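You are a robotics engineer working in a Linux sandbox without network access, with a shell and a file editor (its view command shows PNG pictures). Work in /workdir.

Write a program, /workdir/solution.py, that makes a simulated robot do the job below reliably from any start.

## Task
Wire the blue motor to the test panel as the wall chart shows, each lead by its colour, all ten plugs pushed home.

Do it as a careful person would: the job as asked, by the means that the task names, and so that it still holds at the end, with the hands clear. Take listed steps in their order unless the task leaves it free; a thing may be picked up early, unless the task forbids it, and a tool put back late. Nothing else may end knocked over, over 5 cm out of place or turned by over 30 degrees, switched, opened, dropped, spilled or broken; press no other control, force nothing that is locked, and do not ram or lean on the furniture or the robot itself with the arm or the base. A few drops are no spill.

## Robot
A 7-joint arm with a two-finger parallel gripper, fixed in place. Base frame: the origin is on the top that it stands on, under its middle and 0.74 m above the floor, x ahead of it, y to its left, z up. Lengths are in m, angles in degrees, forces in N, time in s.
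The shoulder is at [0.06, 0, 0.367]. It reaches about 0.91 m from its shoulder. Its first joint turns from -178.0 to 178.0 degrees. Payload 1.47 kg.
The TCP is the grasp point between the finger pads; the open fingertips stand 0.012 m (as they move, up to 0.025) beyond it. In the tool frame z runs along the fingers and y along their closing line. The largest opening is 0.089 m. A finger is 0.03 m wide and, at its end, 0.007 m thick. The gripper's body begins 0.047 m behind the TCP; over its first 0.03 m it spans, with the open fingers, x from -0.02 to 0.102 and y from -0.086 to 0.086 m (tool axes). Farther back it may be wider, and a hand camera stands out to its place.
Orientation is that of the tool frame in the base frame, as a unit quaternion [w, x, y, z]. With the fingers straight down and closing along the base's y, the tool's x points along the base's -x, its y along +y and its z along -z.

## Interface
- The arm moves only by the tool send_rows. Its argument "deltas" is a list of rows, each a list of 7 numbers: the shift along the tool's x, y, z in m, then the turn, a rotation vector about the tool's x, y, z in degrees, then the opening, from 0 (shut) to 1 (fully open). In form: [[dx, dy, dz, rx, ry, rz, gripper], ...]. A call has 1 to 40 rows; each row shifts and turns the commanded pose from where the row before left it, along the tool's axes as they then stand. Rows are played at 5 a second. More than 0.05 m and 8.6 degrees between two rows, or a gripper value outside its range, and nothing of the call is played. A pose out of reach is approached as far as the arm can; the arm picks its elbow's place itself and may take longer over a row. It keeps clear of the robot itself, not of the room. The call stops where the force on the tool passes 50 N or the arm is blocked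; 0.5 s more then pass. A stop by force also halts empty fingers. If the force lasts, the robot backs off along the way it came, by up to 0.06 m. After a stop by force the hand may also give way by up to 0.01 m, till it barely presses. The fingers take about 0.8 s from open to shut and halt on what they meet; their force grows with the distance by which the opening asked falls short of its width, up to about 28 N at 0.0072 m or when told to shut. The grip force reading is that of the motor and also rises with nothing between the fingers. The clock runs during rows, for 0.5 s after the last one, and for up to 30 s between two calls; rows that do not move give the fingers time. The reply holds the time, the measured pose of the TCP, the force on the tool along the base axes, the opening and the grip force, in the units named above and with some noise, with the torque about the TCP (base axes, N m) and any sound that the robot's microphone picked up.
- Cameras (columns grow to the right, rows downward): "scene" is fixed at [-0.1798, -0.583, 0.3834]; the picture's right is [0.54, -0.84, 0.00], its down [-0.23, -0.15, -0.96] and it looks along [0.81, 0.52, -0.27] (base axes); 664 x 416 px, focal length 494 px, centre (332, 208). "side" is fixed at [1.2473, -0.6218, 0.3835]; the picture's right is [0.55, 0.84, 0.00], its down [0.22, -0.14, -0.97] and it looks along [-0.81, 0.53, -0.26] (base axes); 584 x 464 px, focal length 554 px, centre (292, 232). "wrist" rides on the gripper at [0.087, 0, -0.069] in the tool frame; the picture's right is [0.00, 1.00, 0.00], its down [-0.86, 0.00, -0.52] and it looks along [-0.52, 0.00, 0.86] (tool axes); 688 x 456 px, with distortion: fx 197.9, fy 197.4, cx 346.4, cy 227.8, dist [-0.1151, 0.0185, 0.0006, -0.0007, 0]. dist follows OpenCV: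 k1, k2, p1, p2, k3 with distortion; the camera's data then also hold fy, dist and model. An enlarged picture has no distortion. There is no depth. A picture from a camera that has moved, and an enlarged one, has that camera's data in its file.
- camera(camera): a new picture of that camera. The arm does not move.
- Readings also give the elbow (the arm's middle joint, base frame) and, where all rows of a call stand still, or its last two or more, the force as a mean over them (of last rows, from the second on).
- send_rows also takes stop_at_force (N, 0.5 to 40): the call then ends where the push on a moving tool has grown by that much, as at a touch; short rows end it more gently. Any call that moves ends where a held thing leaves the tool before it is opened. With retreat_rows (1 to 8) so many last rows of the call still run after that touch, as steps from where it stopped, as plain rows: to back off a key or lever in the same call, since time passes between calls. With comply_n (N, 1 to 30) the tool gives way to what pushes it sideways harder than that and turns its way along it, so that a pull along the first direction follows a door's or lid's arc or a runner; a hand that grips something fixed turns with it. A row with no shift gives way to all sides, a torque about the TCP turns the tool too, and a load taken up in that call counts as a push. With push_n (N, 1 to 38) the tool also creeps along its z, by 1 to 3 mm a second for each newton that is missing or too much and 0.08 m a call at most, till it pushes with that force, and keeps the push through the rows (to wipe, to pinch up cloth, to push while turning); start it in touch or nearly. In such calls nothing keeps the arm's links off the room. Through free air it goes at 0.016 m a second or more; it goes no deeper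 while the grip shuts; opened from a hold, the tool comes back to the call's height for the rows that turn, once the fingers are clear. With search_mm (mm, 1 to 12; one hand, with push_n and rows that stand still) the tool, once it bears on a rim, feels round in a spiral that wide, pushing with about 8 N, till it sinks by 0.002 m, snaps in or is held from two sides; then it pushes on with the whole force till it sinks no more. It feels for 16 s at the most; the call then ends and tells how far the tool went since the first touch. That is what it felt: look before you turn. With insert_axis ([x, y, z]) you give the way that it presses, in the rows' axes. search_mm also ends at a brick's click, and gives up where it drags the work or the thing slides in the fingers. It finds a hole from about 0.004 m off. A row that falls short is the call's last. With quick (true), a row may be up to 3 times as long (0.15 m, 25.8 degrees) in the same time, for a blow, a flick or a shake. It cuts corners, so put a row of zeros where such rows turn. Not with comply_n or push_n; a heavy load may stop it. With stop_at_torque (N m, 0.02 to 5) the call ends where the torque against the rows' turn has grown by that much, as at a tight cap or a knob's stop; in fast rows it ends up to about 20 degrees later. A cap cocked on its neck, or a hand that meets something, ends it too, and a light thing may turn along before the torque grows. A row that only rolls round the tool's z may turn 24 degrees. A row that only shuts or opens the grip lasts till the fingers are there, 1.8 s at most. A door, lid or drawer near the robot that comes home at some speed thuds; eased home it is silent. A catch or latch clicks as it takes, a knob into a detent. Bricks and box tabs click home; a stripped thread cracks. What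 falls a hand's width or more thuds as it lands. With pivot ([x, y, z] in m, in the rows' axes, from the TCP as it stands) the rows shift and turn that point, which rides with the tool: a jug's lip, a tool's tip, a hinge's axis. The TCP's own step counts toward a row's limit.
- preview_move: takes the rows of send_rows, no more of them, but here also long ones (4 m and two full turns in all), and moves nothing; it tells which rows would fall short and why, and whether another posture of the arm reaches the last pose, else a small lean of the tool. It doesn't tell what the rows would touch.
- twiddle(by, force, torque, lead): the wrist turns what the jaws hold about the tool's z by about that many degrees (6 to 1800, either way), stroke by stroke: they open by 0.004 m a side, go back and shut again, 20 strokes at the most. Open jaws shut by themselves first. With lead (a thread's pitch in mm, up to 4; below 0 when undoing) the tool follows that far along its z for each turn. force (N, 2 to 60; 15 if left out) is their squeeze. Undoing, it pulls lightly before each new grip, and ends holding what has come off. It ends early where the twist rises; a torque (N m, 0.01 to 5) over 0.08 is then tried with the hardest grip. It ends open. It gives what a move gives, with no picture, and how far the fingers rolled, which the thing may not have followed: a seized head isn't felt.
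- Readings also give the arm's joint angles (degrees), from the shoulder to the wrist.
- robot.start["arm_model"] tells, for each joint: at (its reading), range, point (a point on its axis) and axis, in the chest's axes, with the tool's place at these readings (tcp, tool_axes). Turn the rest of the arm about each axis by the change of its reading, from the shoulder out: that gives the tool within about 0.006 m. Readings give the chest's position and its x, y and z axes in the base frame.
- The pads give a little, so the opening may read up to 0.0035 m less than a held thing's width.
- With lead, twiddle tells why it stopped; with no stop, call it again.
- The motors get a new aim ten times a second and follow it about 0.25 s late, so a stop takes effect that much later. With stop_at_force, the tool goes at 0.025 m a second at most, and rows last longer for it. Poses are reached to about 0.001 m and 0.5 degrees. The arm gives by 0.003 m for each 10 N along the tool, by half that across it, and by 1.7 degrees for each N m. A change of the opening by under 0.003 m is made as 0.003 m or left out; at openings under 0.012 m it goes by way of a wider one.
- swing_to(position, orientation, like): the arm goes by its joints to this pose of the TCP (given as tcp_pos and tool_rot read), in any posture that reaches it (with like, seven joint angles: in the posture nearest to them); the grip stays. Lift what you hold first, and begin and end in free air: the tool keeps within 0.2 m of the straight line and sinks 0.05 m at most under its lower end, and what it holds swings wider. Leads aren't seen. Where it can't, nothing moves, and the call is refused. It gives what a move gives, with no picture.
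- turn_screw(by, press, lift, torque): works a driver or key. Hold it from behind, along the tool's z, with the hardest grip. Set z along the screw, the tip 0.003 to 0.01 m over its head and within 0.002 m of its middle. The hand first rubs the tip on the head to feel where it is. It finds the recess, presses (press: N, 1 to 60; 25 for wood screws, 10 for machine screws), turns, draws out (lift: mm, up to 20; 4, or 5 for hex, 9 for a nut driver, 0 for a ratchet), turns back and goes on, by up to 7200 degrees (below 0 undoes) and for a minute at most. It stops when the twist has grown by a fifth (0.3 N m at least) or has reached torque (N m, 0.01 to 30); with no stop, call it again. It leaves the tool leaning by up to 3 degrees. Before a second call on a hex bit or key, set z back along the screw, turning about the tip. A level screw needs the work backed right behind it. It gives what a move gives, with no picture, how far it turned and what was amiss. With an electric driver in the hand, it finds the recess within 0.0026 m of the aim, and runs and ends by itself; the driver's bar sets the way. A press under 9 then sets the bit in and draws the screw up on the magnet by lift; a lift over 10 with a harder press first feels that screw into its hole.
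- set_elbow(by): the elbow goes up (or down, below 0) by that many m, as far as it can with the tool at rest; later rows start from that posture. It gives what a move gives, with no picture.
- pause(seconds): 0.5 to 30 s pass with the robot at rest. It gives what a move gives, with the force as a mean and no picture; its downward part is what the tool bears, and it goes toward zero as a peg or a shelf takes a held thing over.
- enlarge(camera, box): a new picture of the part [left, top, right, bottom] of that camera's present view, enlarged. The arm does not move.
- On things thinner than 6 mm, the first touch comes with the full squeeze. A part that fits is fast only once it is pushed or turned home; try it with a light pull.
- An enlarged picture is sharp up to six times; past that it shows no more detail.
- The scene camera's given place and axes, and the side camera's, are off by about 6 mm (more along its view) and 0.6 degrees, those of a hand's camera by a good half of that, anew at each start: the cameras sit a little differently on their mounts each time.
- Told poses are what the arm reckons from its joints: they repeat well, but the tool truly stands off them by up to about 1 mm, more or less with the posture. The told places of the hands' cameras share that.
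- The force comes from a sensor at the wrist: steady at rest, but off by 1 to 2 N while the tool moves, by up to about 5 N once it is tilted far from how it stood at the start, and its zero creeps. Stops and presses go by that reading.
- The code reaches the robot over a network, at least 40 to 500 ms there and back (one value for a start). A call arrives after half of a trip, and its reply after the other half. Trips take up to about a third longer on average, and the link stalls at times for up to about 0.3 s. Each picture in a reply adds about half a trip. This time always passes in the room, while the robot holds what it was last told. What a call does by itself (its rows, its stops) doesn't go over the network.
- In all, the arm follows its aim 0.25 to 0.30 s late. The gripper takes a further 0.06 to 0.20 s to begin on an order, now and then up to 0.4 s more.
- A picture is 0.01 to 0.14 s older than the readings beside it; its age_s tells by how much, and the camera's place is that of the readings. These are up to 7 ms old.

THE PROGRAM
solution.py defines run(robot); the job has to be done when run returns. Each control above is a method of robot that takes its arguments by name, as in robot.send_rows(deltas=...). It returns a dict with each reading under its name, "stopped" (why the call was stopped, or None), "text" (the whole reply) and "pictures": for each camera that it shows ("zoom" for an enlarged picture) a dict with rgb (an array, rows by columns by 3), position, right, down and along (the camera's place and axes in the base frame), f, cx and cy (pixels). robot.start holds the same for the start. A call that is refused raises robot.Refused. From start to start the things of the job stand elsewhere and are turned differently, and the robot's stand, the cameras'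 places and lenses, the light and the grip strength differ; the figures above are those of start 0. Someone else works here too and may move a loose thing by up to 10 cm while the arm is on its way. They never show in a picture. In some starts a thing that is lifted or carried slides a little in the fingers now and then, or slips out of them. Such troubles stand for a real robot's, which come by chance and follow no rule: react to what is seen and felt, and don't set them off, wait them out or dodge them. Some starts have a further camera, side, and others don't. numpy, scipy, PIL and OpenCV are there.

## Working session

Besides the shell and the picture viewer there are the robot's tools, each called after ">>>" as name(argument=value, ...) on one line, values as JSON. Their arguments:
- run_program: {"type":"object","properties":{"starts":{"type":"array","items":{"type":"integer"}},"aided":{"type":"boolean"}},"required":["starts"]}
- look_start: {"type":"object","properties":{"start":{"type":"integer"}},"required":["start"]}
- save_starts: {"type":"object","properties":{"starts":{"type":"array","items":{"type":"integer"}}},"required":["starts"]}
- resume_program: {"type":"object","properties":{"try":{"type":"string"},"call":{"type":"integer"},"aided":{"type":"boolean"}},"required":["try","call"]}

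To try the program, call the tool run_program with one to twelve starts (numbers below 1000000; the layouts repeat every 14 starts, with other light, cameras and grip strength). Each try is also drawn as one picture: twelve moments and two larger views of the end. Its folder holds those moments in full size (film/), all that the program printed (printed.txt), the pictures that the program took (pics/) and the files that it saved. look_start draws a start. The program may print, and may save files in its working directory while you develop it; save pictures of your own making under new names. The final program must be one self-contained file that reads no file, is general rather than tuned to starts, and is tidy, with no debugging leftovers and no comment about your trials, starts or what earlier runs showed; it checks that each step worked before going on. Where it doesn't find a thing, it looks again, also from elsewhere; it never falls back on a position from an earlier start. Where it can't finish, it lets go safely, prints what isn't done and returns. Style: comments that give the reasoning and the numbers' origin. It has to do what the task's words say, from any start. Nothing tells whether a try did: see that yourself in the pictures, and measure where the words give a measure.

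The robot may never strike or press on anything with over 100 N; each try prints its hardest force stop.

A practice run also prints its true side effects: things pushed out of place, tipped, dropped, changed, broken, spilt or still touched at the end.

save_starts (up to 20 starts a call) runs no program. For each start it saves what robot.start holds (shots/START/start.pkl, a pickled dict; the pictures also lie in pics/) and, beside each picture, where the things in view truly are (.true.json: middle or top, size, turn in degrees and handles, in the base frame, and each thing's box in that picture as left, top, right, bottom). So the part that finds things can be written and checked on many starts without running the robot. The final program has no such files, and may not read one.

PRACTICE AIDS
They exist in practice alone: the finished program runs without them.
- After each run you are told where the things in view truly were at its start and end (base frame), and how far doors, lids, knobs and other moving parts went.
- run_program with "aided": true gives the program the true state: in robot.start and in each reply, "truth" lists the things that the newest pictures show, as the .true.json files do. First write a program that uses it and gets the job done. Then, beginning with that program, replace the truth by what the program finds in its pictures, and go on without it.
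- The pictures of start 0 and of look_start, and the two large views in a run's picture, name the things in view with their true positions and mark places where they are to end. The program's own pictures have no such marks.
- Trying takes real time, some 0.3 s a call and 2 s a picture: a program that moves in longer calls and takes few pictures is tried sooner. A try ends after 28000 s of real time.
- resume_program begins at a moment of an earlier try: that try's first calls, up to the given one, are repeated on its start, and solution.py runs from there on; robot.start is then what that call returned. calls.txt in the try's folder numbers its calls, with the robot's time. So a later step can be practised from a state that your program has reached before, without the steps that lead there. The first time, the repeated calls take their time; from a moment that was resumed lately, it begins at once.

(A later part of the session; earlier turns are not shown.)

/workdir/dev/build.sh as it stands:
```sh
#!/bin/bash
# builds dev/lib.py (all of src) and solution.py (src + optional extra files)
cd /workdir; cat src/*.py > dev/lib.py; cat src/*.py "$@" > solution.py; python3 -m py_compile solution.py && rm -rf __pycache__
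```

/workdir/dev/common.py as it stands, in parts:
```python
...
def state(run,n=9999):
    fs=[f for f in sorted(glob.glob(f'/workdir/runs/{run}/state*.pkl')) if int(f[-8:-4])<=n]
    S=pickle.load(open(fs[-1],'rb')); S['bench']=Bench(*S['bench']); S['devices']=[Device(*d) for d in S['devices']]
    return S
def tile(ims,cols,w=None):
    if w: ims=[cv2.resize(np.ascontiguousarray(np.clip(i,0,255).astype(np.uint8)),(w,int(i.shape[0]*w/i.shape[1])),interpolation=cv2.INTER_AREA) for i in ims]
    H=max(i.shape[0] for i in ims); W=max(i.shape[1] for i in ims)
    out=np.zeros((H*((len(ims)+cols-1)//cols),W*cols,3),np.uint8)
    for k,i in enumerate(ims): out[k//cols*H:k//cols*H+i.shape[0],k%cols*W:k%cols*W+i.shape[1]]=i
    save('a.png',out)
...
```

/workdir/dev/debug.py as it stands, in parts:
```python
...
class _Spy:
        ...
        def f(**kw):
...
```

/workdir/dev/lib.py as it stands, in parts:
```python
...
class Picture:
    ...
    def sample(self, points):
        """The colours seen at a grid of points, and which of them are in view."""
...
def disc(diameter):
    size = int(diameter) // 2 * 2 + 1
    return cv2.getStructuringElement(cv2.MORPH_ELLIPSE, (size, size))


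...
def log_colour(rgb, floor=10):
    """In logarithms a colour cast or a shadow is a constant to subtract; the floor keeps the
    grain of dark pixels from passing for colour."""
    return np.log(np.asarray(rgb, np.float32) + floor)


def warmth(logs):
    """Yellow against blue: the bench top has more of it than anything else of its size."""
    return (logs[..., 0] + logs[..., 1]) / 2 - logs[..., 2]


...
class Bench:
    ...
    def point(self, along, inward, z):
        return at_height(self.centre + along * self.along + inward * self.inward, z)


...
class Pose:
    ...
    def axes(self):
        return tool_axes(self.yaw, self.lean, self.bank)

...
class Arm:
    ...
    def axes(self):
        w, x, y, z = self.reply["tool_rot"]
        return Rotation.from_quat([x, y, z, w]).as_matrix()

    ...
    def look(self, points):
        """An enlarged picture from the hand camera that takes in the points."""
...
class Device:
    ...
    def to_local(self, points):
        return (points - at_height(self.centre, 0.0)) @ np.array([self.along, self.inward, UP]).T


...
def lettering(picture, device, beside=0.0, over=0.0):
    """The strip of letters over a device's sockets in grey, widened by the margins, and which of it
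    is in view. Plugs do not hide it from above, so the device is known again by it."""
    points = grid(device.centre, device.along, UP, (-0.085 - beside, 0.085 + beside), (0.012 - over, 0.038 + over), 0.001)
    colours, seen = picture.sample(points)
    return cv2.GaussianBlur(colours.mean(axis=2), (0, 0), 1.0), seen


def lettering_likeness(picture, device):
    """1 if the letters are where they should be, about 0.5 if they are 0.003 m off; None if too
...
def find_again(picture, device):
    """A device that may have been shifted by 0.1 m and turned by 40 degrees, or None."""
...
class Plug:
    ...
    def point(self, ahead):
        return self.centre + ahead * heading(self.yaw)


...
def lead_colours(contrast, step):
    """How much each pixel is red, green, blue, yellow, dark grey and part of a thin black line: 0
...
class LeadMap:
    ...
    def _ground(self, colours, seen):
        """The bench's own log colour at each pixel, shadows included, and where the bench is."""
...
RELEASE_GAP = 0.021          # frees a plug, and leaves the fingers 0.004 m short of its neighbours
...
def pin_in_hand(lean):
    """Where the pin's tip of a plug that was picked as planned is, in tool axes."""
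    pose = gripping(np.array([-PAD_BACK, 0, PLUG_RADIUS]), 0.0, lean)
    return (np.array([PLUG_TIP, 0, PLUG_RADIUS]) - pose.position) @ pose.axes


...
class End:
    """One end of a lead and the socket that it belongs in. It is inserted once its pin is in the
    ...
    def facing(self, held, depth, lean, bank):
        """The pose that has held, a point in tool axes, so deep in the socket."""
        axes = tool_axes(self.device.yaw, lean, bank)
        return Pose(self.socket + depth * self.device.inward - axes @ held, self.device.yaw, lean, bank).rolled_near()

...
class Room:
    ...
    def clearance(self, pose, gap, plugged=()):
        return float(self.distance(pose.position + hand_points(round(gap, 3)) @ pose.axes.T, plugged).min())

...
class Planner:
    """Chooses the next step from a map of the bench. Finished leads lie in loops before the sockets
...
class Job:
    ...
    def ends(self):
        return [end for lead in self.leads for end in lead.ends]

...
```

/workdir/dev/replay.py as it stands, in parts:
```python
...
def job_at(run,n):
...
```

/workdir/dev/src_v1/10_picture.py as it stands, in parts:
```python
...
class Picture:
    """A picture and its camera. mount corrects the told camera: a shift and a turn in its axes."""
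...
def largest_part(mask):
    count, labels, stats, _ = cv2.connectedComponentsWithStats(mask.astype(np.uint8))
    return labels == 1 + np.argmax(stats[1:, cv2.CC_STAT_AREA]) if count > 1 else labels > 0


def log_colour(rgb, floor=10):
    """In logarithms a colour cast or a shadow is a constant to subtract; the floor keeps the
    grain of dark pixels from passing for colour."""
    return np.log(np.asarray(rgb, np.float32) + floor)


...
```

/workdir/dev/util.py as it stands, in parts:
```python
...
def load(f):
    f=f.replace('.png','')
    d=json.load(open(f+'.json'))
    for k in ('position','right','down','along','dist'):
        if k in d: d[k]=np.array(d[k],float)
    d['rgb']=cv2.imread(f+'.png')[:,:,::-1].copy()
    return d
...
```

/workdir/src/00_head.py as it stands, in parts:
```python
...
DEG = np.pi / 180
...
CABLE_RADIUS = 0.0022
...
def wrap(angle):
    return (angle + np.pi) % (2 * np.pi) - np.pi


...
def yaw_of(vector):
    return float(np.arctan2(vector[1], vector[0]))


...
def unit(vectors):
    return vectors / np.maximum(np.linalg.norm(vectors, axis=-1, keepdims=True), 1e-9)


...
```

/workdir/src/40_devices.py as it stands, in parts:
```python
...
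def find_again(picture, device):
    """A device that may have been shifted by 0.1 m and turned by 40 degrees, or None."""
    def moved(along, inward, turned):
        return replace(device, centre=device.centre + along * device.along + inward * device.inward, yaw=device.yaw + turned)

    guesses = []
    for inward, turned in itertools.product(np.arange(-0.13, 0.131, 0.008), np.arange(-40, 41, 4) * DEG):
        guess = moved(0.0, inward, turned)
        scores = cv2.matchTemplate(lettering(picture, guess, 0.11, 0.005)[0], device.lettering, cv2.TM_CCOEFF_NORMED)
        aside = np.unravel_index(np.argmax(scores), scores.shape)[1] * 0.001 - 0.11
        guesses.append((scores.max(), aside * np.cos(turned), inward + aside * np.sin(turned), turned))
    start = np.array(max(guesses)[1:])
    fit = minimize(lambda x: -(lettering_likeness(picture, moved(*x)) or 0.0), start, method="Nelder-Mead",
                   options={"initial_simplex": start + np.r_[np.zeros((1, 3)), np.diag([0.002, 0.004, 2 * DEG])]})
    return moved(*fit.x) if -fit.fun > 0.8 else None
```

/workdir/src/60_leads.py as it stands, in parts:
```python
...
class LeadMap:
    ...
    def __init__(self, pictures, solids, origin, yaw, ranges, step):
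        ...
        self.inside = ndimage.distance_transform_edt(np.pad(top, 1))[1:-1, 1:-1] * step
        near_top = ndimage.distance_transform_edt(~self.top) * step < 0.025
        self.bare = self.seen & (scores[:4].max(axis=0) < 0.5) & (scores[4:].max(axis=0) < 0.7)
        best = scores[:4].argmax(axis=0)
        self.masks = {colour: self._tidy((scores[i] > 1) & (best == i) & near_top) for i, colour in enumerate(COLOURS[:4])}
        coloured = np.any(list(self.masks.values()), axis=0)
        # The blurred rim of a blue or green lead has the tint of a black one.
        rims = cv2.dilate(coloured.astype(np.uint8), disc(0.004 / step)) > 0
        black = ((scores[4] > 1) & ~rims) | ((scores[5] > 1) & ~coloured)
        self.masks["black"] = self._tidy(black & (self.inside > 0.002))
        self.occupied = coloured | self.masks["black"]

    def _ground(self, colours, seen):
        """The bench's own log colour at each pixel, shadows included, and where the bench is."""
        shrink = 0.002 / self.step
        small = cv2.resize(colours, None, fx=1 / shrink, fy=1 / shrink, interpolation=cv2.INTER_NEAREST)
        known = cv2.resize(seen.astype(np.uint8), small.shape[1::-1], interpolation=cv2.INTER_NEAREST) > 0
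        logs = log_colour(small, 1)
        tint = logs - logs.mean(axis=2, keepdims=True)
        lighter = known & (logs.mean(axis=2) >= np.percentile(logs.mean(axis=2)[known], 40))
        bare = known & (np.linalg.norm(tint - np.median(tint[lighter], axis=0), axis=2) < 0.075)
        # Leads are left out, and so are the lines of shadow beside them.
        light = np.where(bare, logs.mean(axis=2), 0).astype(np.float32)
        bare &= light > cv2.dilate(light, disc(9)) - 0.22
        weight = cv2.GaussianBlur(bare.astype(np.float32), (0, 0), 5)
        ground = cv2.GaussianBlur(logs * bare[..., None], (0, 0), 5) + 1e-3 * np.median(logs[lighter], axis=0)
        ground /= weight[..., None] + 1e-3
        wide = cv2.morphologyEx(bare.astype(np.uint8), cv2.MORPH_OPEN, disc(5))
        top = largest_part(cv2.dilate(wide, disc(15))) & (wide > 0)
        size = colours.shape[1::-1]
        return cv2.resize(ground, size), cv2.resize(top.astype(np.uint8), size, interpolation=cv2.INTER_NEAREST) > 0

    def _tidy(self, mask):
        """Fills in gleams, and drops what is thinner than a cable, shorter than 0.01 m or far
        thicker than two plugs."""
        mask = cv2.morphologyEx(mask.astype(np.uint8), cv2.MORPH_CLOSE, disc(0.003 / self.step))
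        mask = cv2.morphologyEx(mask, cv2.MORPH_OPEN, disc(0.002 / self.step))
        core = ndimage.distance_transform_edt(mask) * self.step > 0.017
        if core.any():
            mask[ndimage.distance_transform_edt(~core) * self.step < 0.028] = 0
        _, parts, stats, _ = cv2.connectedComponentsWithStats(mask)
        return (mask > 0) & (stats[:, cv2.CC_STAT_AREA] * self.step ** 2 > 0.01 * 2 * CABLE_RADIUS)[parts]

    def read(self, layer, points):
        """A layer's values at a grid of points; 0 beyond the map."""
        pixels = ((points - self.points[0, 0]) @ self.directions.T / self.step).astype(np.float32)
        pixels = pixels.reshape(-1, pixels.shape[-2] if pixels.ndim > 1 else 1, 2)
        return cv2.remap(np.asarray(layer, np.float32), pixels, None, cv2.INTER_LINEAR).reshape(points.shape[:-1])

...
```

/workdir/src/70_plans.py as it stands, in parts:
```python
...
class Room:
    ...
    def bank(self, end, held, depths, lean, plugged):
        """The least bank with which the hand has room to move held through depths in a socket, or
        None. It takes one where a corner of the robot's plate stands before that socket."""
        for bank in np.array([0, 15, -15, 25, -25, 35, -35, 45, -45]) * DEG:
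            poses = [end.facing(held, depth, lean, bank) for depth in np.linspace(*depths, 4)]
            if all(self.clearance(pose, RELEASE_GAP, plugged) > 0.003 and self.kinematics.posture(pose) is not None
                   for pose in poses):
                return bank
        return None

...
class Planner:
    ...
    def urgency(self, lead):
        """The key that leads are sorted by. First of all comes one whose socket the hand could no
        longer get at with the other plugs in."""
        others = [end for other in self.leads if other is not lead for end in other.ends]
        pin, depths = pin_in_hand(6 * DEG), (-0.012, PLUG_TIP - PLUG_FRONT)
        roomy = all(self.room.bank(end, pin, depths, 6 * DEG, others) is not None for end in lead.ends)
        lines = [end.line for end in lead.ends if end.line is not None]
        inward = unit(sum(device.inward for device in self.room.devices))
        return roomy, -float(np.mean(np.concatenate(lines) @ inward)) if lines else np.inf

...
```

View /workdir/v/a.png

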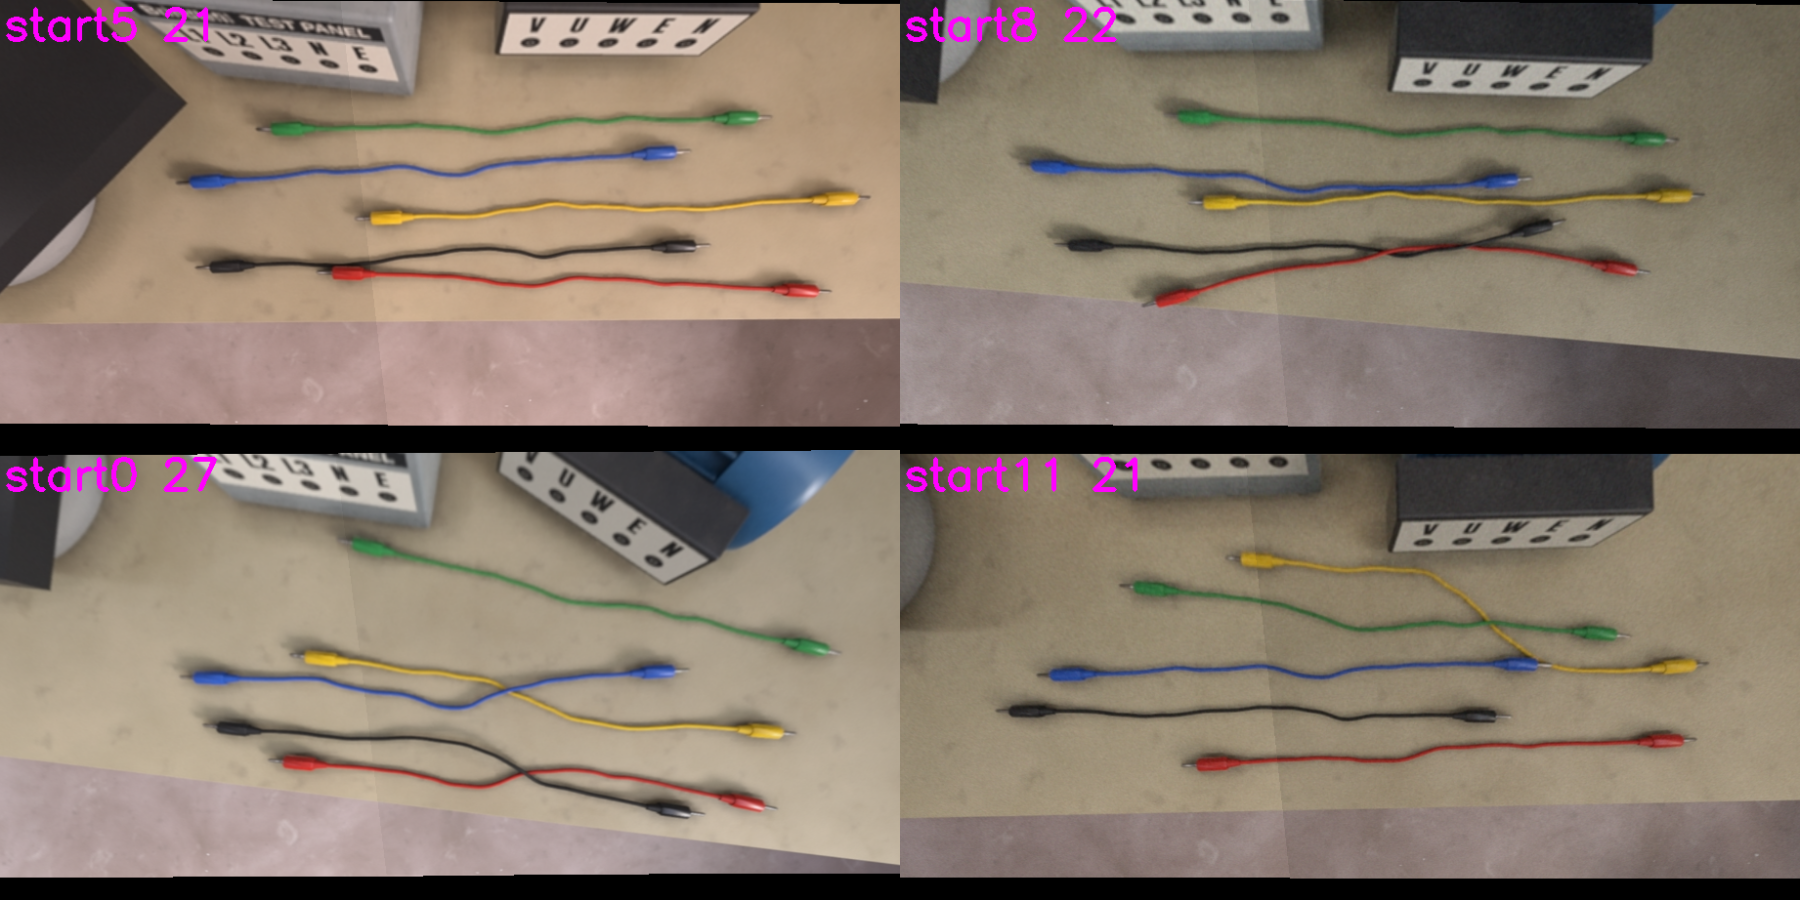

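```bash
cd /workdir && cat > dev/t20.py <<'E'
from replay import *
RUNS=[('011_start0',27),('011_start1',19),('011_start2',19),('011_start3',19)]+[(f'013_start{i}',99) for i in (4,5,6,7,8,9,10,11,13)]
if __name__=='__main__':
  for run,n in RUNS:
    job,m,pics,n=job_at(run,n)
    out=[]
    for p in pics:
        c,s=p.sample(m.points); L=log_colour(cv2.medianBlur(c.astype(np.uint8),5),1); w=warmth(L)
        loc=(m.points-job.bench.point(0,0,0))@job.bench.inward
        b=s&(np.abs(loc)<0.05); f=s&(loc<-0.22)
        out.append(f"bench {np.round(np.percentile(w[b],[10,50,90]),2)} floor {np.round(np.percentile(w[f],[50,90]),2) if f.any() else None} p75 {np.percentile(w[s],75):.2f}")
    pin=pin_in_hand(6*DEG)
    cl=[]
    for d in job.devices:
        for i in range(5):
            e=End('red',d,i); cl.append(min(job.room.clearance(e.facing(pin,x,6*DEG,0),RELEASE_GAP) for x in (-0.012,0.003,0.018)))
    print(run[4:],*out,'\n     ',np.round(np.array(cl)*1000).astype(int))
E
python dev/t20.py
```

```text
start0 bench [0.17 0.18 0.2 ] floor None p75 0.19 bench [0.16 0.18 0.19] floor None p75 0.19 
      [9 9 9 9 9 0 9 9 9 9]
start1 bench [0.24 0.25 0.27] floor None p75 0.26 bench [0.22 0.26 0.33] floor None p75 0.27 
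      [9 9 9 9 9 9 9 9 9 9]
start2 bench [0.2  0.21 0.24] floor None p75 0.22 bench [0.2  0.22 0.23] floor None p75 0.23 
      [9 9 9 9 9 9 9 9 9 9]
start3 bench [0.22 0.25 0.28] floor None p75 0.27 bench [0.23 0.25 0.27] floor None p75 0.26 
      [9 9 9 9 8 9 9 9 9 9]
start4 bench [0.18 0.23 0.28] floor None p75 0.27 bench [0.22 0.25 0.27] floor None p75 0.26 
      [9 9 9 9 9 9 9 9 9 9]
start5 bench [0.24 0.27 0.3 ] floor None p75 0.28 bench [0.25 0.27 0.32] floor None p75 0.28 
      [0 4 9 9 9 9 9 9 9 9]
start6 bench [0.24 0.25 0.28] floor None p75 0.26 bench [0.22 0.25 0.29] floor None p75 0.25 
      [9 9 9 9 9 5 9 9 9 9]
start7 bench [0.18 0.19 0.23] floor None p75 0.21 bench [0.18 0.2  0.22] floor None p75 0.21 
      [9 9 9 9 9 9 9 9 9 9]
start8 bench [0.17 0.2  0.23] floor None p75 0.21 bench [0.18 0.21 0.31] floor None p75 0.22 
      [9 9 9 9 3 9 9 9 9 9]
start9 bench [0.28 0.29 0.33] floor [0.18 0.19] p75 0.31 bench [0.27 0.29 0.31] floor None p75 0.30 
      [9 9 9 9 9 9 9 9 9 9]
start10 bench [0.18 0.2  0.22] floor None p75 0.22 bench [0.2  0.21 0.24] floor None p75 0.23 
      [9 9 9 9 9 9 9 9 9 9]
start11 bench [0.19 0.23 0.25] floor None p75 0.25 bench [0.21 0.23 0.26] floor None p75 0.24 
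      [9 9 9 9 2 9 9 9 9 9]
start13 bench [0.13 0.15 0.17] floor None p75 0.16 bench [0.14 0.15 0.17] floor None p75 0.16 
      [9 9 9 9 9 9 9 9 9 9]
```

```bash
cd /workdir && cat > dev/t21.py <<'E'
from t20 import *
for run,n in RUNS:
    job,m,pics,n=job_at(run,n)
    out=[]
    for p in pics:
        c,s=p.sample(m.points); L=log_colour(cv2.medianBlur(c.astype(np.uint8),5),1); w=L[...,1]-L[...,2]; v=L[...,0]-L[...,1]
        loc=(m.points-job.bench.point(0,0,0))@job.bench.inward
        b=s&(np.abs(loc)<0.05); f=s&(loc<loc[s].min()+0.03)
        out.append(f"b g-b {np.round(np.percentile(w[b],[10,50,90]),2)} r-g {np.median(v[b]):.2f} | f g-b {np.round(np.percentile(w[f],[50,90]),2)} r-g {np.median(v[f]):.2f} p75 {np.percentile(w[s],75):.2f}  ")
    print(run[4:],out[0]); print('      ',out[1])
E
python dev/t21.py
```

```text
start0 b g-b [0.13 0.14 0.16] r-g 0.08 | f g-b [0.01 0.02] r-g 0.12 p75 0.15  
       b g-b [0.13 0.14 0.16] r-g 0.08 | f g-b [-0.01  0.11] r-g 0.10 p75 0.15  
start1 b g-b [0.19 0.21 0.23] r-g 0.08 | f g-b [0.06 0.07] r-g 0.12 p75 0.22  
       b g-b [0.17 0.21 0.24] r-g 0.09 | f g-b [0.05 0.07] r-g 0.12 p75 0.22  
start2 b g-b [0.16 0.17 0.19] r-g 0.08 | f g-b [0.01 0.02] r-g 0.12 p75 0.18  
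       b g-b [0.16 0.17 0.19] r-g 0.09 | f g-b [0.01 0.02] r-g 0.11 p75 0.18  
start3 b g-b [0.16 0.2  0.22] r-g 0.10 | f g-b [0.05 0.06] r-g 0.14 p75 0.21  
       b g-b [0.18 0.2  0.21] r-g 0.10 | f g-b [0.05 0.06] r-g 0.13 p75 0.21  
start4 b g-b [0.13 0.18 0.22] r-g 0.10 | f g-b [0.02 0.04] r-g 0.12 p75 0.21  
       b g-b [0.17 0.19 0.22] r-g 0.11 | f g-b [0.03 0.04] r-g 0.13 p75 0.20  
start5 b g-b [0.16 0.19 0.22] r-g 0.16 | f g-b [0.04 0.04] r-g 0.18 p75 0.20  
       b g-b [0.18 0.19 0.23] r-g 0.16 | f g-b [0.04 0.06] r-g 0.19 p75 0.20  
start6 b g-b [0.2  0.21 0.24] r-g 0.09 | f g-b [0.04 0.05] r-g 0.12 p75 0.21  
       b g-b [0.18 0.2  0.35] r-g 0.09 | f g-b [0.04 0.06] r-g 0.12 p75 0.21  
start7 b g-b [0.13 0.15 0.18] r-g 0.09 | f g-b [0.04 0.04] r-g 0.13 p75 0.16  
       b g-b [0.14 0.15 0.17] r-g 0.09 | f g-b [0.   0.03] r-g 0.13 p75 0.16  
start8 b g-b [0.13 0.17 0.19] r-g 0.07 | f g-b [0.01 0.02] r-g 0.10 p75 0.18  
       b g-b [0.14 0.18 0.2 ] r-g 0.07 | f g-b [0.   0.02] r-g 0.10 p75 0.18  
start9 b g-b [0.22 0.23 0.26] r-g 0.13 | f g-b [0.09 0.1 ] r-g 0.17 p75 0.24  
       b g-b [0.21 0.23 0.24] r-g 0.12 | f g-b [0.09 0.1 ] r-g 0.17 p75 0.24  
start10 b g-b [0.14 0.16 0.18] r-g 0.08 | f g-b [0.   0.01] r-g 0.11 p75 0.17  
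       b g-b [0.15 0.17 0.19] r-g 0.08 | f g-b [0.   0.14] r-g 0.10 p75 0.18  
start11 b g-b [0.15 0.19 0.2 ] r-g 0.09 | f g-b [0.03 0.05] r-g 0.13 p75 0.20  
       b g-b [0.17 0.19 0.22] r-g 0.09 | f g-b [0.04 0.05] r-g 0.12 p75 0.20  
start13 b g-b [0.09 0.11 0.13] r-g 0.08 | f g-b [-0.05 -0.05] r-g 0.11 p75 0.12  
       b g-b [0.1  0.11 0.13] r-g 0.08 | f g-b [-0.05 -0.04] r-g 0.11 p75 0.12  
```

```bash
cd /workdir && python - <<'E'
import re
p='src/60_leads.py'; s=open(p).read()
s=s.replace("""        lighter = known & (logs.mean(axis=2) >= np.percentile(logs.mean(axis=2)[known], 40))
""","""        # The bench is 0.14 yellower than the floor, and fills more of a picture than the leads do.
        yellowness = cv2.blur(logs[..., 1] - logs[..., 2], (3, 3))
        lighter = known & (yellowness > np.percentile(yellowness[known], 75) - 0.07)
        lighter &= logs.mean(axis=2) >= np.percentile(logs.mean(axis=2)[lighter], 40)
""")
open(p,'w').write(s)
p='src/70_plans.py'; s=open(p).read()
s=s.replace("np.array([0, 15, -15, 25, -25, 35, -35, 45, -45])","np.array([0, 7, -7, 15, -15, 25, -25, 35, -35, 45, -45])")
open(p,'w').write(s)
E
dev/build.sh dev/debug.py; python dev/replay.py 3 620 011_start0:27 011_start1:19 011_start2:19 011_start3:19 013_start4:99 013_start5:99 013_start6:99 013_start7:99 013_start8:99 013_start9:99 013_start10:99 013_start11:99 013_start13:99
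```

```text
011_start0 27 gybkr ('drag', 'yellow', 0.013, False) 1.1
011_start1 19 gbykr ('drag', 'green', 0.007, False) 1.1
011_start2 19 bygkr ('drag', 'green', 0.007, False) 1.1
011_start3 19 gybkr ('drag', 'yellow', 0.007, False) 1.4
013_start4 20 gbkyr ('drag', 'black', 0.013, False) 1.1
013_start5 21 ygbkr ('drag', 'yellow', 0.013, False) 1.4
013_start6 19 bgykr ('drag', 'blue', 0.007, False) 1.0
013_start7 20 gbyrk ('drag', 'yellow', 0.013, False) 1.2
013_start8 22 gbykr ('drag', 'yellow', 0.013, False) 1.1
013_start9 19 gbykr ('drag', 'yellow', 0.013, False) 1.2
013_start10 23 gkbyr ('drag', 'yellow', 0.007, False) 1.1
013_start11 21 gybkr ('drag', 'yellow', 0.007, False) 1.2
013_start13 20 gbykr ('drag', 'green', 0.007, False) 1.1
```

View /workdir/v/a.png

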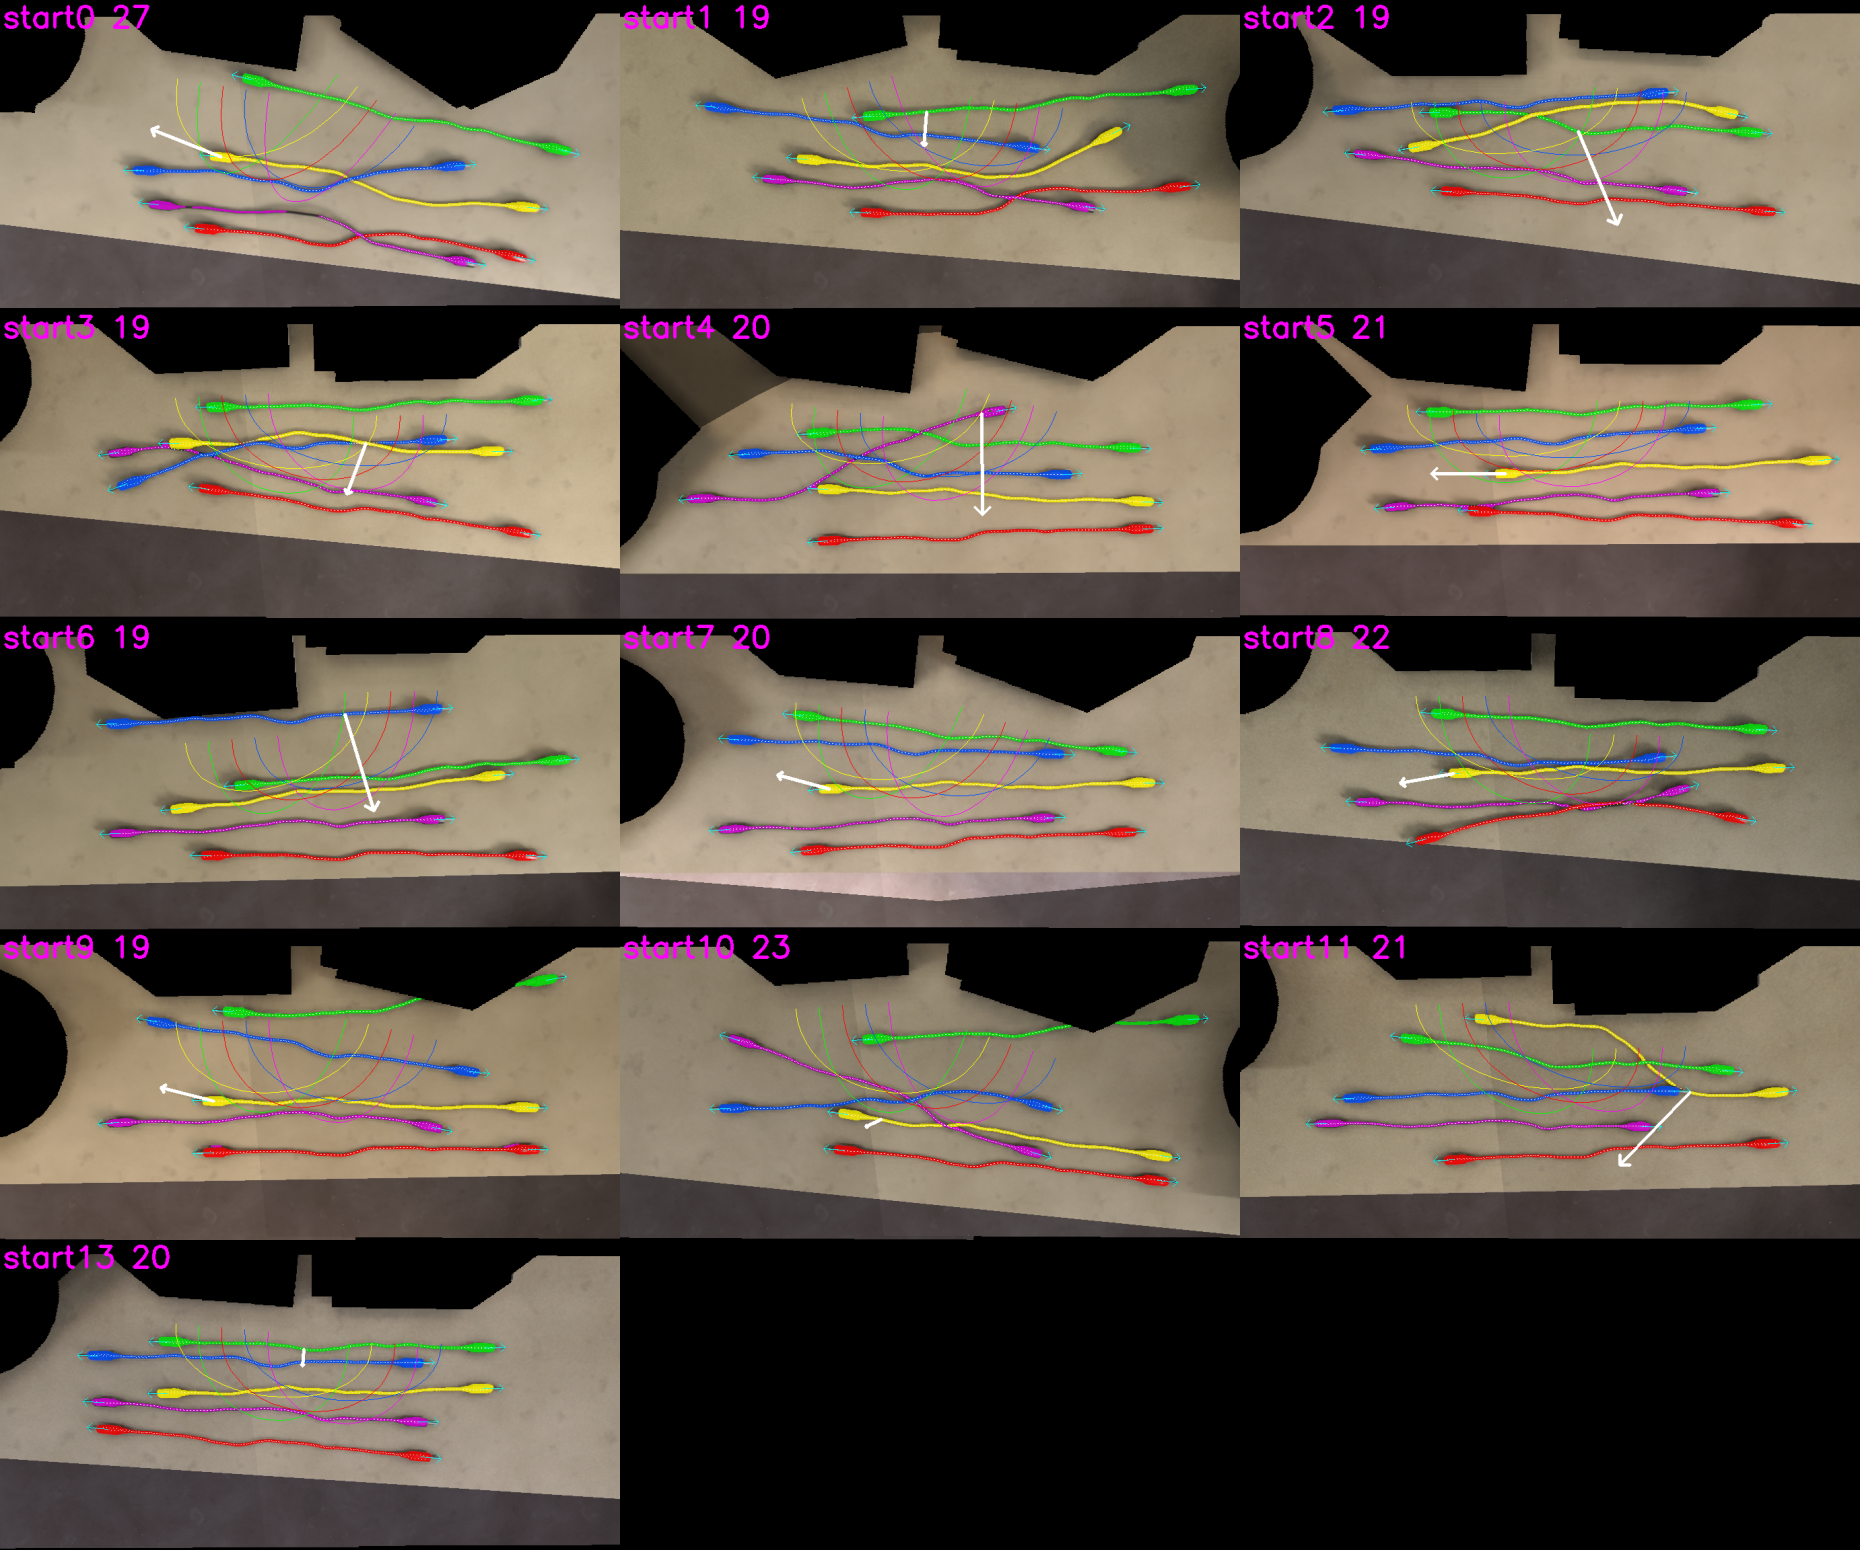

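```bash
cd /workdir && cat > dev/t22.py <<'E'
from t20 import *
ims=[]
for run,n in (('013_start7',99),('011_start0',27)):
    job,m,pics,n=job_at(run,n)
    p=pics[0]; c,s=p.sample(m.points); g,top=m._ground(c,s)
    contrast=log_colour(cv2.GaussianBlur(c,(0,0),0.5),1)-g
    sc=lead_colours(contrast,0.001)
    ims+= [np.dstack([m.masks['black']*255,top*120,np.clip(sc[5]*128,0,255)*s])[::-1][100:500,100:800], np.dstack([np.clip(sc[4]*128,0,255)*s]*3)[::-1][100:500,100:800]]
    P=Planner(job.room,m,job.leads)
    for l in job.leads:
        if l.colour=='black': print([(e.plug.likeness if e.plug else None,None if e.line is None else len(e.line)) for e in l.ends])
    dark=-contrast.max(axis=-1); line=cv2.morphologyEx(dark, cv2.MORPH_TOPHAT, disc(10))
    ln=[l for l in job.leads if l.colour=='black'][0].ends[0].line
    if ln is not None:
        print(np.round(m.read(cv2.dilate(dark,disc(5)),ln)[::3],2)); print(np.round(m.read(cv2.dilate(line,disc(5)),ln)[::3],2))
tile(ims,2,800)
E
python dev/t22.py
```

```text
[(0.7163671851158142, 99), (0.742570161819458, 99)]
[1.05 1.13 1.37 1.15 1.16 1.17 1.23 1.13 1.17 1.1  1.16 1.16 1.09 1.16
 1.19 1.15 1.15 1.18 1.16 1.12 1.16 1.14 1.15 1.17 1.09 1.13 1.09 4.85
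 4.86 4.92 4.92 4.92 4.92]
[0.5  0.52 0.65 0.89 1.03 1.07 1.13 1.08 1.12 1.05 1.07 1.06 1.02 1.08
 1.12 1.09 1.07 1.12 1.11 1.05 1.1  1.08 1.07 1.11 1.04 1.07 1.02 0.
 0.   0.   0.   0.   0.  ]
[(0.6953617334365845, 48), (0.6392372250556946, 48)]
[1.08 1.07 1.08 0.94 1.02 5.02 5.04 5.   4.98 4.98 4.98 4.98 4.98 4.98
 4.98 4.98]
[0.99 0.92 0.93 0.85 0.75 0.   0.   0.   0.   0.   0.   0.   0.   0.
 0.   0.  ]
```

View /workdir/v/a.png

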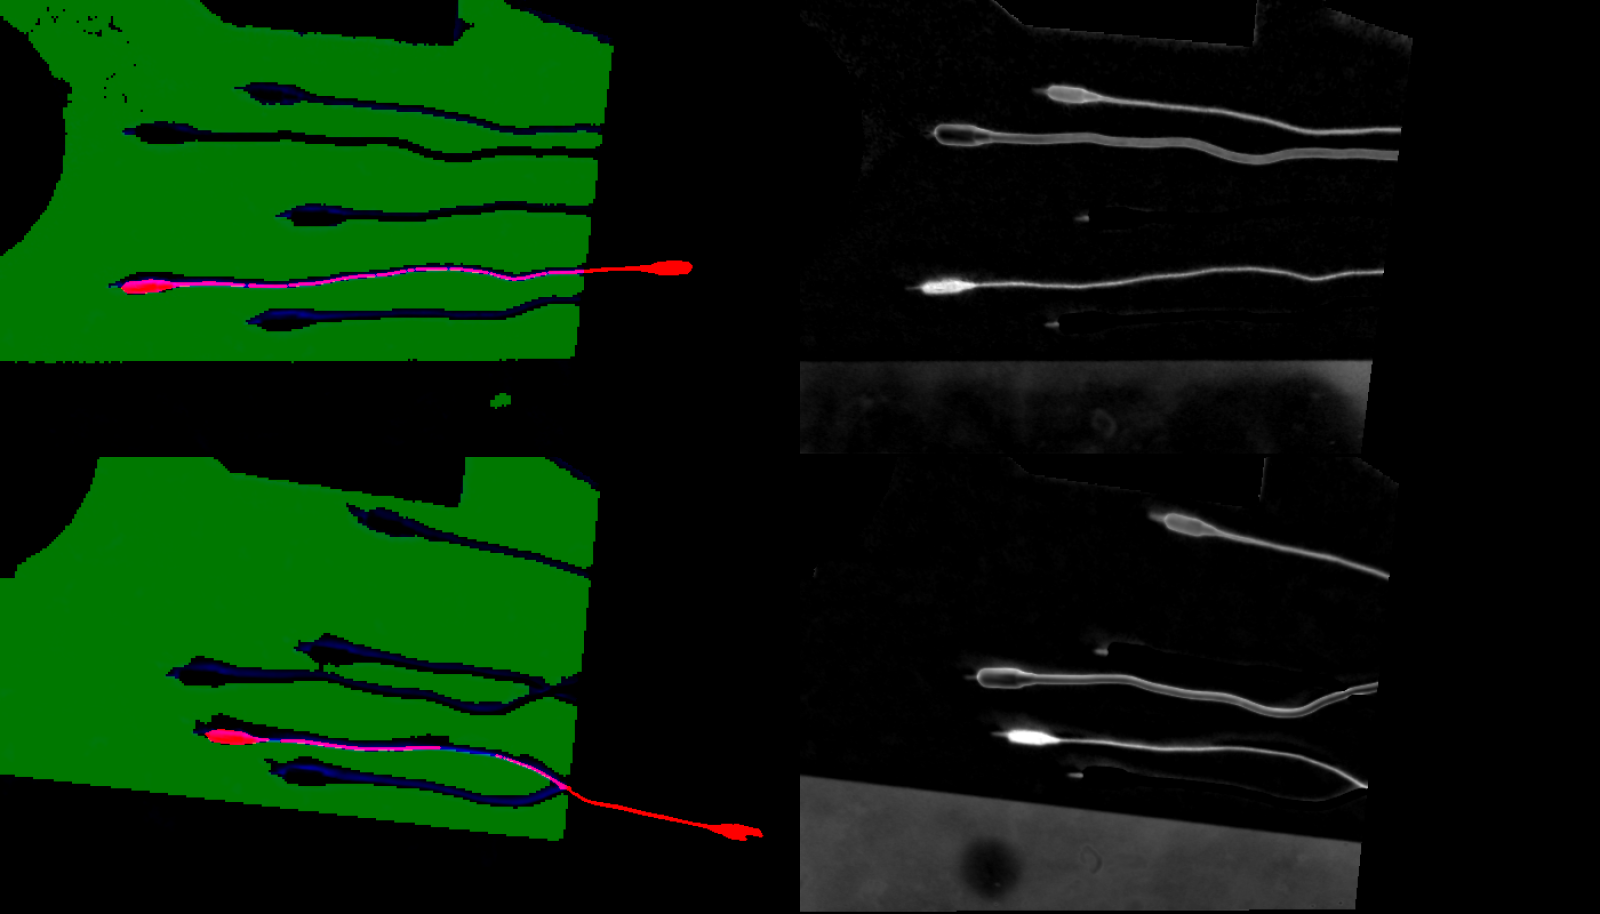

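```bash
cd /workdir && python - <<'E'
p='src/60_leads.py'; s=open(p).read()
s=s.replace("""        black = ((scores[4] > 1) & ~rims) | ((scores[5] > 1) & ~coloured)
""","""        # A blurred black cable is that dark in its middle only, so its flanks are added.
        line = ndimage.binary_dilation(scores[5] > 1, mask=scores[5] > 0.6)
        black = ((scores[4] > 1) & ~rims) | (line & ~coloured)
""")
s=s.replace("""        wide = cv2.morphologyEx(bare.astype(np.uint8), cv2.MORPH_OPEN, disc(5))
        top = largest_part(cv2.dilate(wide, disc(15))) & (wide > 0)
""","""        wide = parts_over(cv2.morphologyEx(bare.astype(np.uint8), cv2.MORPH_OPEN, disc(5)), 100)
        top = largest_part(cv2.dilate(wide.astype(np.uint8), disc(15))) & wide
""")
s=s.replace("""        _, parts, stats, _ = cv2.connectedComponentsWithStats(mask)
        return (mask > 0) & (stats[:, cv2.CC_STAT_AREA] * self.step ** 2 > 0.01 * 2 * CABLE_RADIUS)[parts]
""","""        return parts_over(mask, 0.01 * 2 * CABLE_RADIUS / self.step ** 2)
""")
open(p,'w').write(s)
p='src/10_picture.py'; s=open(p).read()
s=s.replace("""def log_colour(""","""def parts_over(mask, area):
    _, labels, stats, _ = cv2.connectedComponentsWithStats(mask)
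    return (mask > 0) & (stats[:, cv2.CC_STAT_AREA] > area)[labels]


def log_colour(""")
open(p,'w').write(s)
p='src/70_plans.py'; s=open(p).read()
s=s.replace("""        inward = unit(sum(device.inward for device in self.room.devices))
        return roomy, -float(np.mean(np.concatenate(lines) @ inward)) if lines else np.inf""","""        return roomy, -float(np.mean(np.concatenate(lines) @ self.view.directions[1])) if lines else np.inf""")
open(p,'w').write(s)
E
dev/build.sh dev/debug.py
cat > dev/t23.py <<'E'
from t20 import *
import os
# lettering check on 011_start1: portraits = looks before first survey
run='011_start1'
S=state(run,19); devs=S['devices']
looks=sorted(int(f[-8:-4]) for f in glob.glob(f'/workdir/runs/{run}/look*.pkl'))
mount=S['mount']
for d in devs:
    best=None
    for n in looks:
        if n>17: break
        p=look(run,n); p=Picture(p.data,mount); g,s=lettering(p,d)
        if s.all():
            ang=abs(wrap(yaw_of(p.axes[:,2])-d.yaw)); dist=np.linalg.norm(p.position-d.centre)
            if dist<0.3 and (best is None or ang<best[0]): best=(ang,n,g)
    d.lettering=best[2]; print(d.name,best[:2])
for f in sorted(glob.glob(f'/workdir/runs/{run}/state*.pkl')):
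    n=pickle.load(open(f,'rb'))['n']
    print(n,[[None if (l:=lettering_likeness(look(run,k),d)) is None else round(l,2) for k in (n-1,n)] for d in devs],end=' ')
    p=look(run,n); t=time.time(); r=find_again(p,devs[1]); print(None if r is None else (np.round(devs[1].to_local(r.centre),4),round((r.yaw-devs[1].yaw)/DEG,1),round(lettering_likeness(p,r),2)),round(time.time()-t,1))
E
python dev/t23.py; python dev/truth.py 011_start1 motor | tail -5
```

```text
panel (np.float64(0.0033497793650809626), 6)
motor (np.float64(0.0030714016475674732), 12)
19 [[0.97, None], [None, 0.96]] (array([ 0.0004, -0.0001,  0.062 ]), np.float64(0.3), 0.97) 1.3
60 [[0.97, None], [None, 0.95]] (array([ 0.0005, -0.0001,  0.062 ]), np.float64(0.4), 0.97) 1.3
77 [[0.97, None], [None, 0.95]] (array([ 0.0005, -0.0001,  0.062 ]), np.float64(0.3), 0.97) 1.3
111 [[0.97, None], [None, 0.95]] (array([ 0.0004, -0.0002,  0.062 ]), np.float64(0.4), 0.97) 1.4
144 [[0.97, None], [None, 0.96]] (array([0.0003, 0.0001, 0.062 ]), np.float64(0.4), 0.97) 1.4
161 [[0.96, None], [None, 0.09]] (array([ 0.0254, -0.0079,  0.062 ]), np.float64(9.9), 0.96) 1.4
179 [[0.11, None], [None, 0.16]] (array([ 0.0693, -0.0123,  0.062 ]), np.float64(25.4), 0.9) 1.4
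198 [[0.08, None], [None, 0.25]] (array([ 0.088 , -0.0094,  0.062 ]), np.float64(31.6), 0.8) 1.4
208 [[0.09, None], [None, 0.25]] (array([ 0.0881, -0.0094,  0.062 ]), np.float64(31.6), 0.81) 1.4
225 [[0.13, None], [None, 0.24]] (array([ 0.0879, -0.0098,  0.062 ]), np.float64(31.6), 0.81) 1.3
235 [[0.11, None], [None, 0.25]] (array([ 0.0878, -0.0098,  0.062 ]), np.float64(31.6), 0.81) 1.4
252 [[0.11, None], [None, 0.24]] None 1.4
262 [[0.12, None], [None, 0.25]] None 1.3
274 [[0.1, None], [None, 0.26]] None 1.3
291 [[0.12, None], [None, 0.25]] (array([ 0.088 , -0.0094,  0.062 ]), np.float64(31.6), 0.8) 1.4
301 [[0.13, None], [None, 0.25]] (array([ 0.0881, -0.0097,  0.062 ]), np.float64(31.6), 0.81) 1.4
313 [[0.07, None], [None, 0.24]] None 1.3
331 [[0.1, None], [None, 0.25]] (array([ 0.0883, -0.0097,  0.062 ]), np.float64(31.5), 0.8) 1.3
380 [[0.1, None], [None, 0.25]] (array([ 0.0877, -0.0096,  0.062 ]), np.float64(31.6), 0.8) 1.4
390 [[0.11, None], [None, 0.25]] (array([ 0.0879, -0.0101,  0.062 ]), np.float64(31.5), 0.81) 1.4
400 [[0.1, None], [None, 0.24]] None 1.4
410 [[0.13, None], [None, 0.25]] (array([ 0.0879, -0.0099,  0.062 ]), np.float64(31.6), 0.8) 1.4
420 [[0.13, None], [None, 0.25]] (array([ 0.0881, -0.0098,  0.062 ]), np.float64(31.6), 0.81) 1.4
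430 [[0.11, None], [None, 0.24]] (array([ 0.0877, -0.0097,  0.062 ]), np.float64(31.5), 0.81) 1.4
440 [[0.12, None], [None, 0.23]] (array([ 0.0882, -0.0097,  0.062 ]), np.float64(31.6), 0.81) 1.3
450 [[0.1, None], [None, 0.25]] None 1.3
460 [[0.09, None], [None, 0.25]] (array([ 0.0877, -0.0099,  0.062 ]), np.float64(31.6), 0.81) 1.3
475 [[0.08, None], [None, 0.24]] None 1.3
485 [[0.14, None], [None, 0.24]] (array([ 0.0879, -0.0101,  0.062 ]), np.float64(31.6), 0.81) 1.3
495 [[0.13, None], [None, 0.24]] (array([ 0.0879, -0.0098,  0.062 ]), np.float64(31.6), 0.81) 1.4
505 [[0.1, None], [None, 0.23]] (array([ 0.0879, -0.0099,  0.062 ]), np.float64(31.6), 0.8) 1.3
515 [[0.13, None], [None, 0.24]] (array([ 0.0878, -0.0096,  0.062 ]), np.float64(31.6), 0.8) 1.3
525 [[0.12, None], [None, 0.25]] None 1.3
535 [[0.12, None], [None, 0.24]] (array([ 0.0881, -0.0096,  0.062 ]), np.float64(31.5), 0.8) 1.4
545 [[0.09, None], [None, 0.24]] (array([ 0.0881, -0.0101,  0.062 ]), np.float64(31.5), 0.81) 1.4
555 [[0.11, None], [None, 0.24]] (array([ 0.088 , -0.0101,  0.062 ]), np.float64(31.6), 0.8) 1.4
565 [[0.1, None], [None, 0.24]] (array([ 0.0881, -0.0097,  0.062 ]), np.float64(31.6), 0.8) 1.4
575 [[0.12, None], [None, 0.23]] None 1.4
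585 [[0.07, None], [None, 0.24]] (array([ 0.0879, -0.0102,  0.062 ]), np.float64(31.5), 0.81) 1.3
595 [[0.11, None], [None, 0.25]] (array([ 0.0882, -0.0097,  0.062 ]), np.float64(31.5), 0.8) 1.3
0002 rewound blue motor {'centre': [0.44, -0.118, 0.07], 'yaw': 178.0, 'tilt': 0, 'foot_top_z': [0.0, 0.14]}
0165 rewound blue motor {'centre': [0.43, -0.109, 0.07], 'yaw': -172.0, 'tilt': 0, 'foot_top_z': [0.0, 0.14]}
0184 rewound blue motor {'centre': [0.409, -0.096, 0.07], 'yaw': -157.0, 'tilt': 0, 'foot_top_z': [0.0, 0.14]}
0212 rewound blue motor {'centre': [0.399, -0.094, 0.07], 'yaw': -150.0, 'tilt': 0, 'foot_top_z': [0.0, 0.14]}
```

```bash
cd /workdir && sed -i 's/return moved(\*fit.x) if -fit.fun > 0.8 else None/return moved(*fit.x) if -fit.fun > 0.7 else None/' src/40_devices.py && dev/build.sh dev/debug.py
```

```text
(no output)
```

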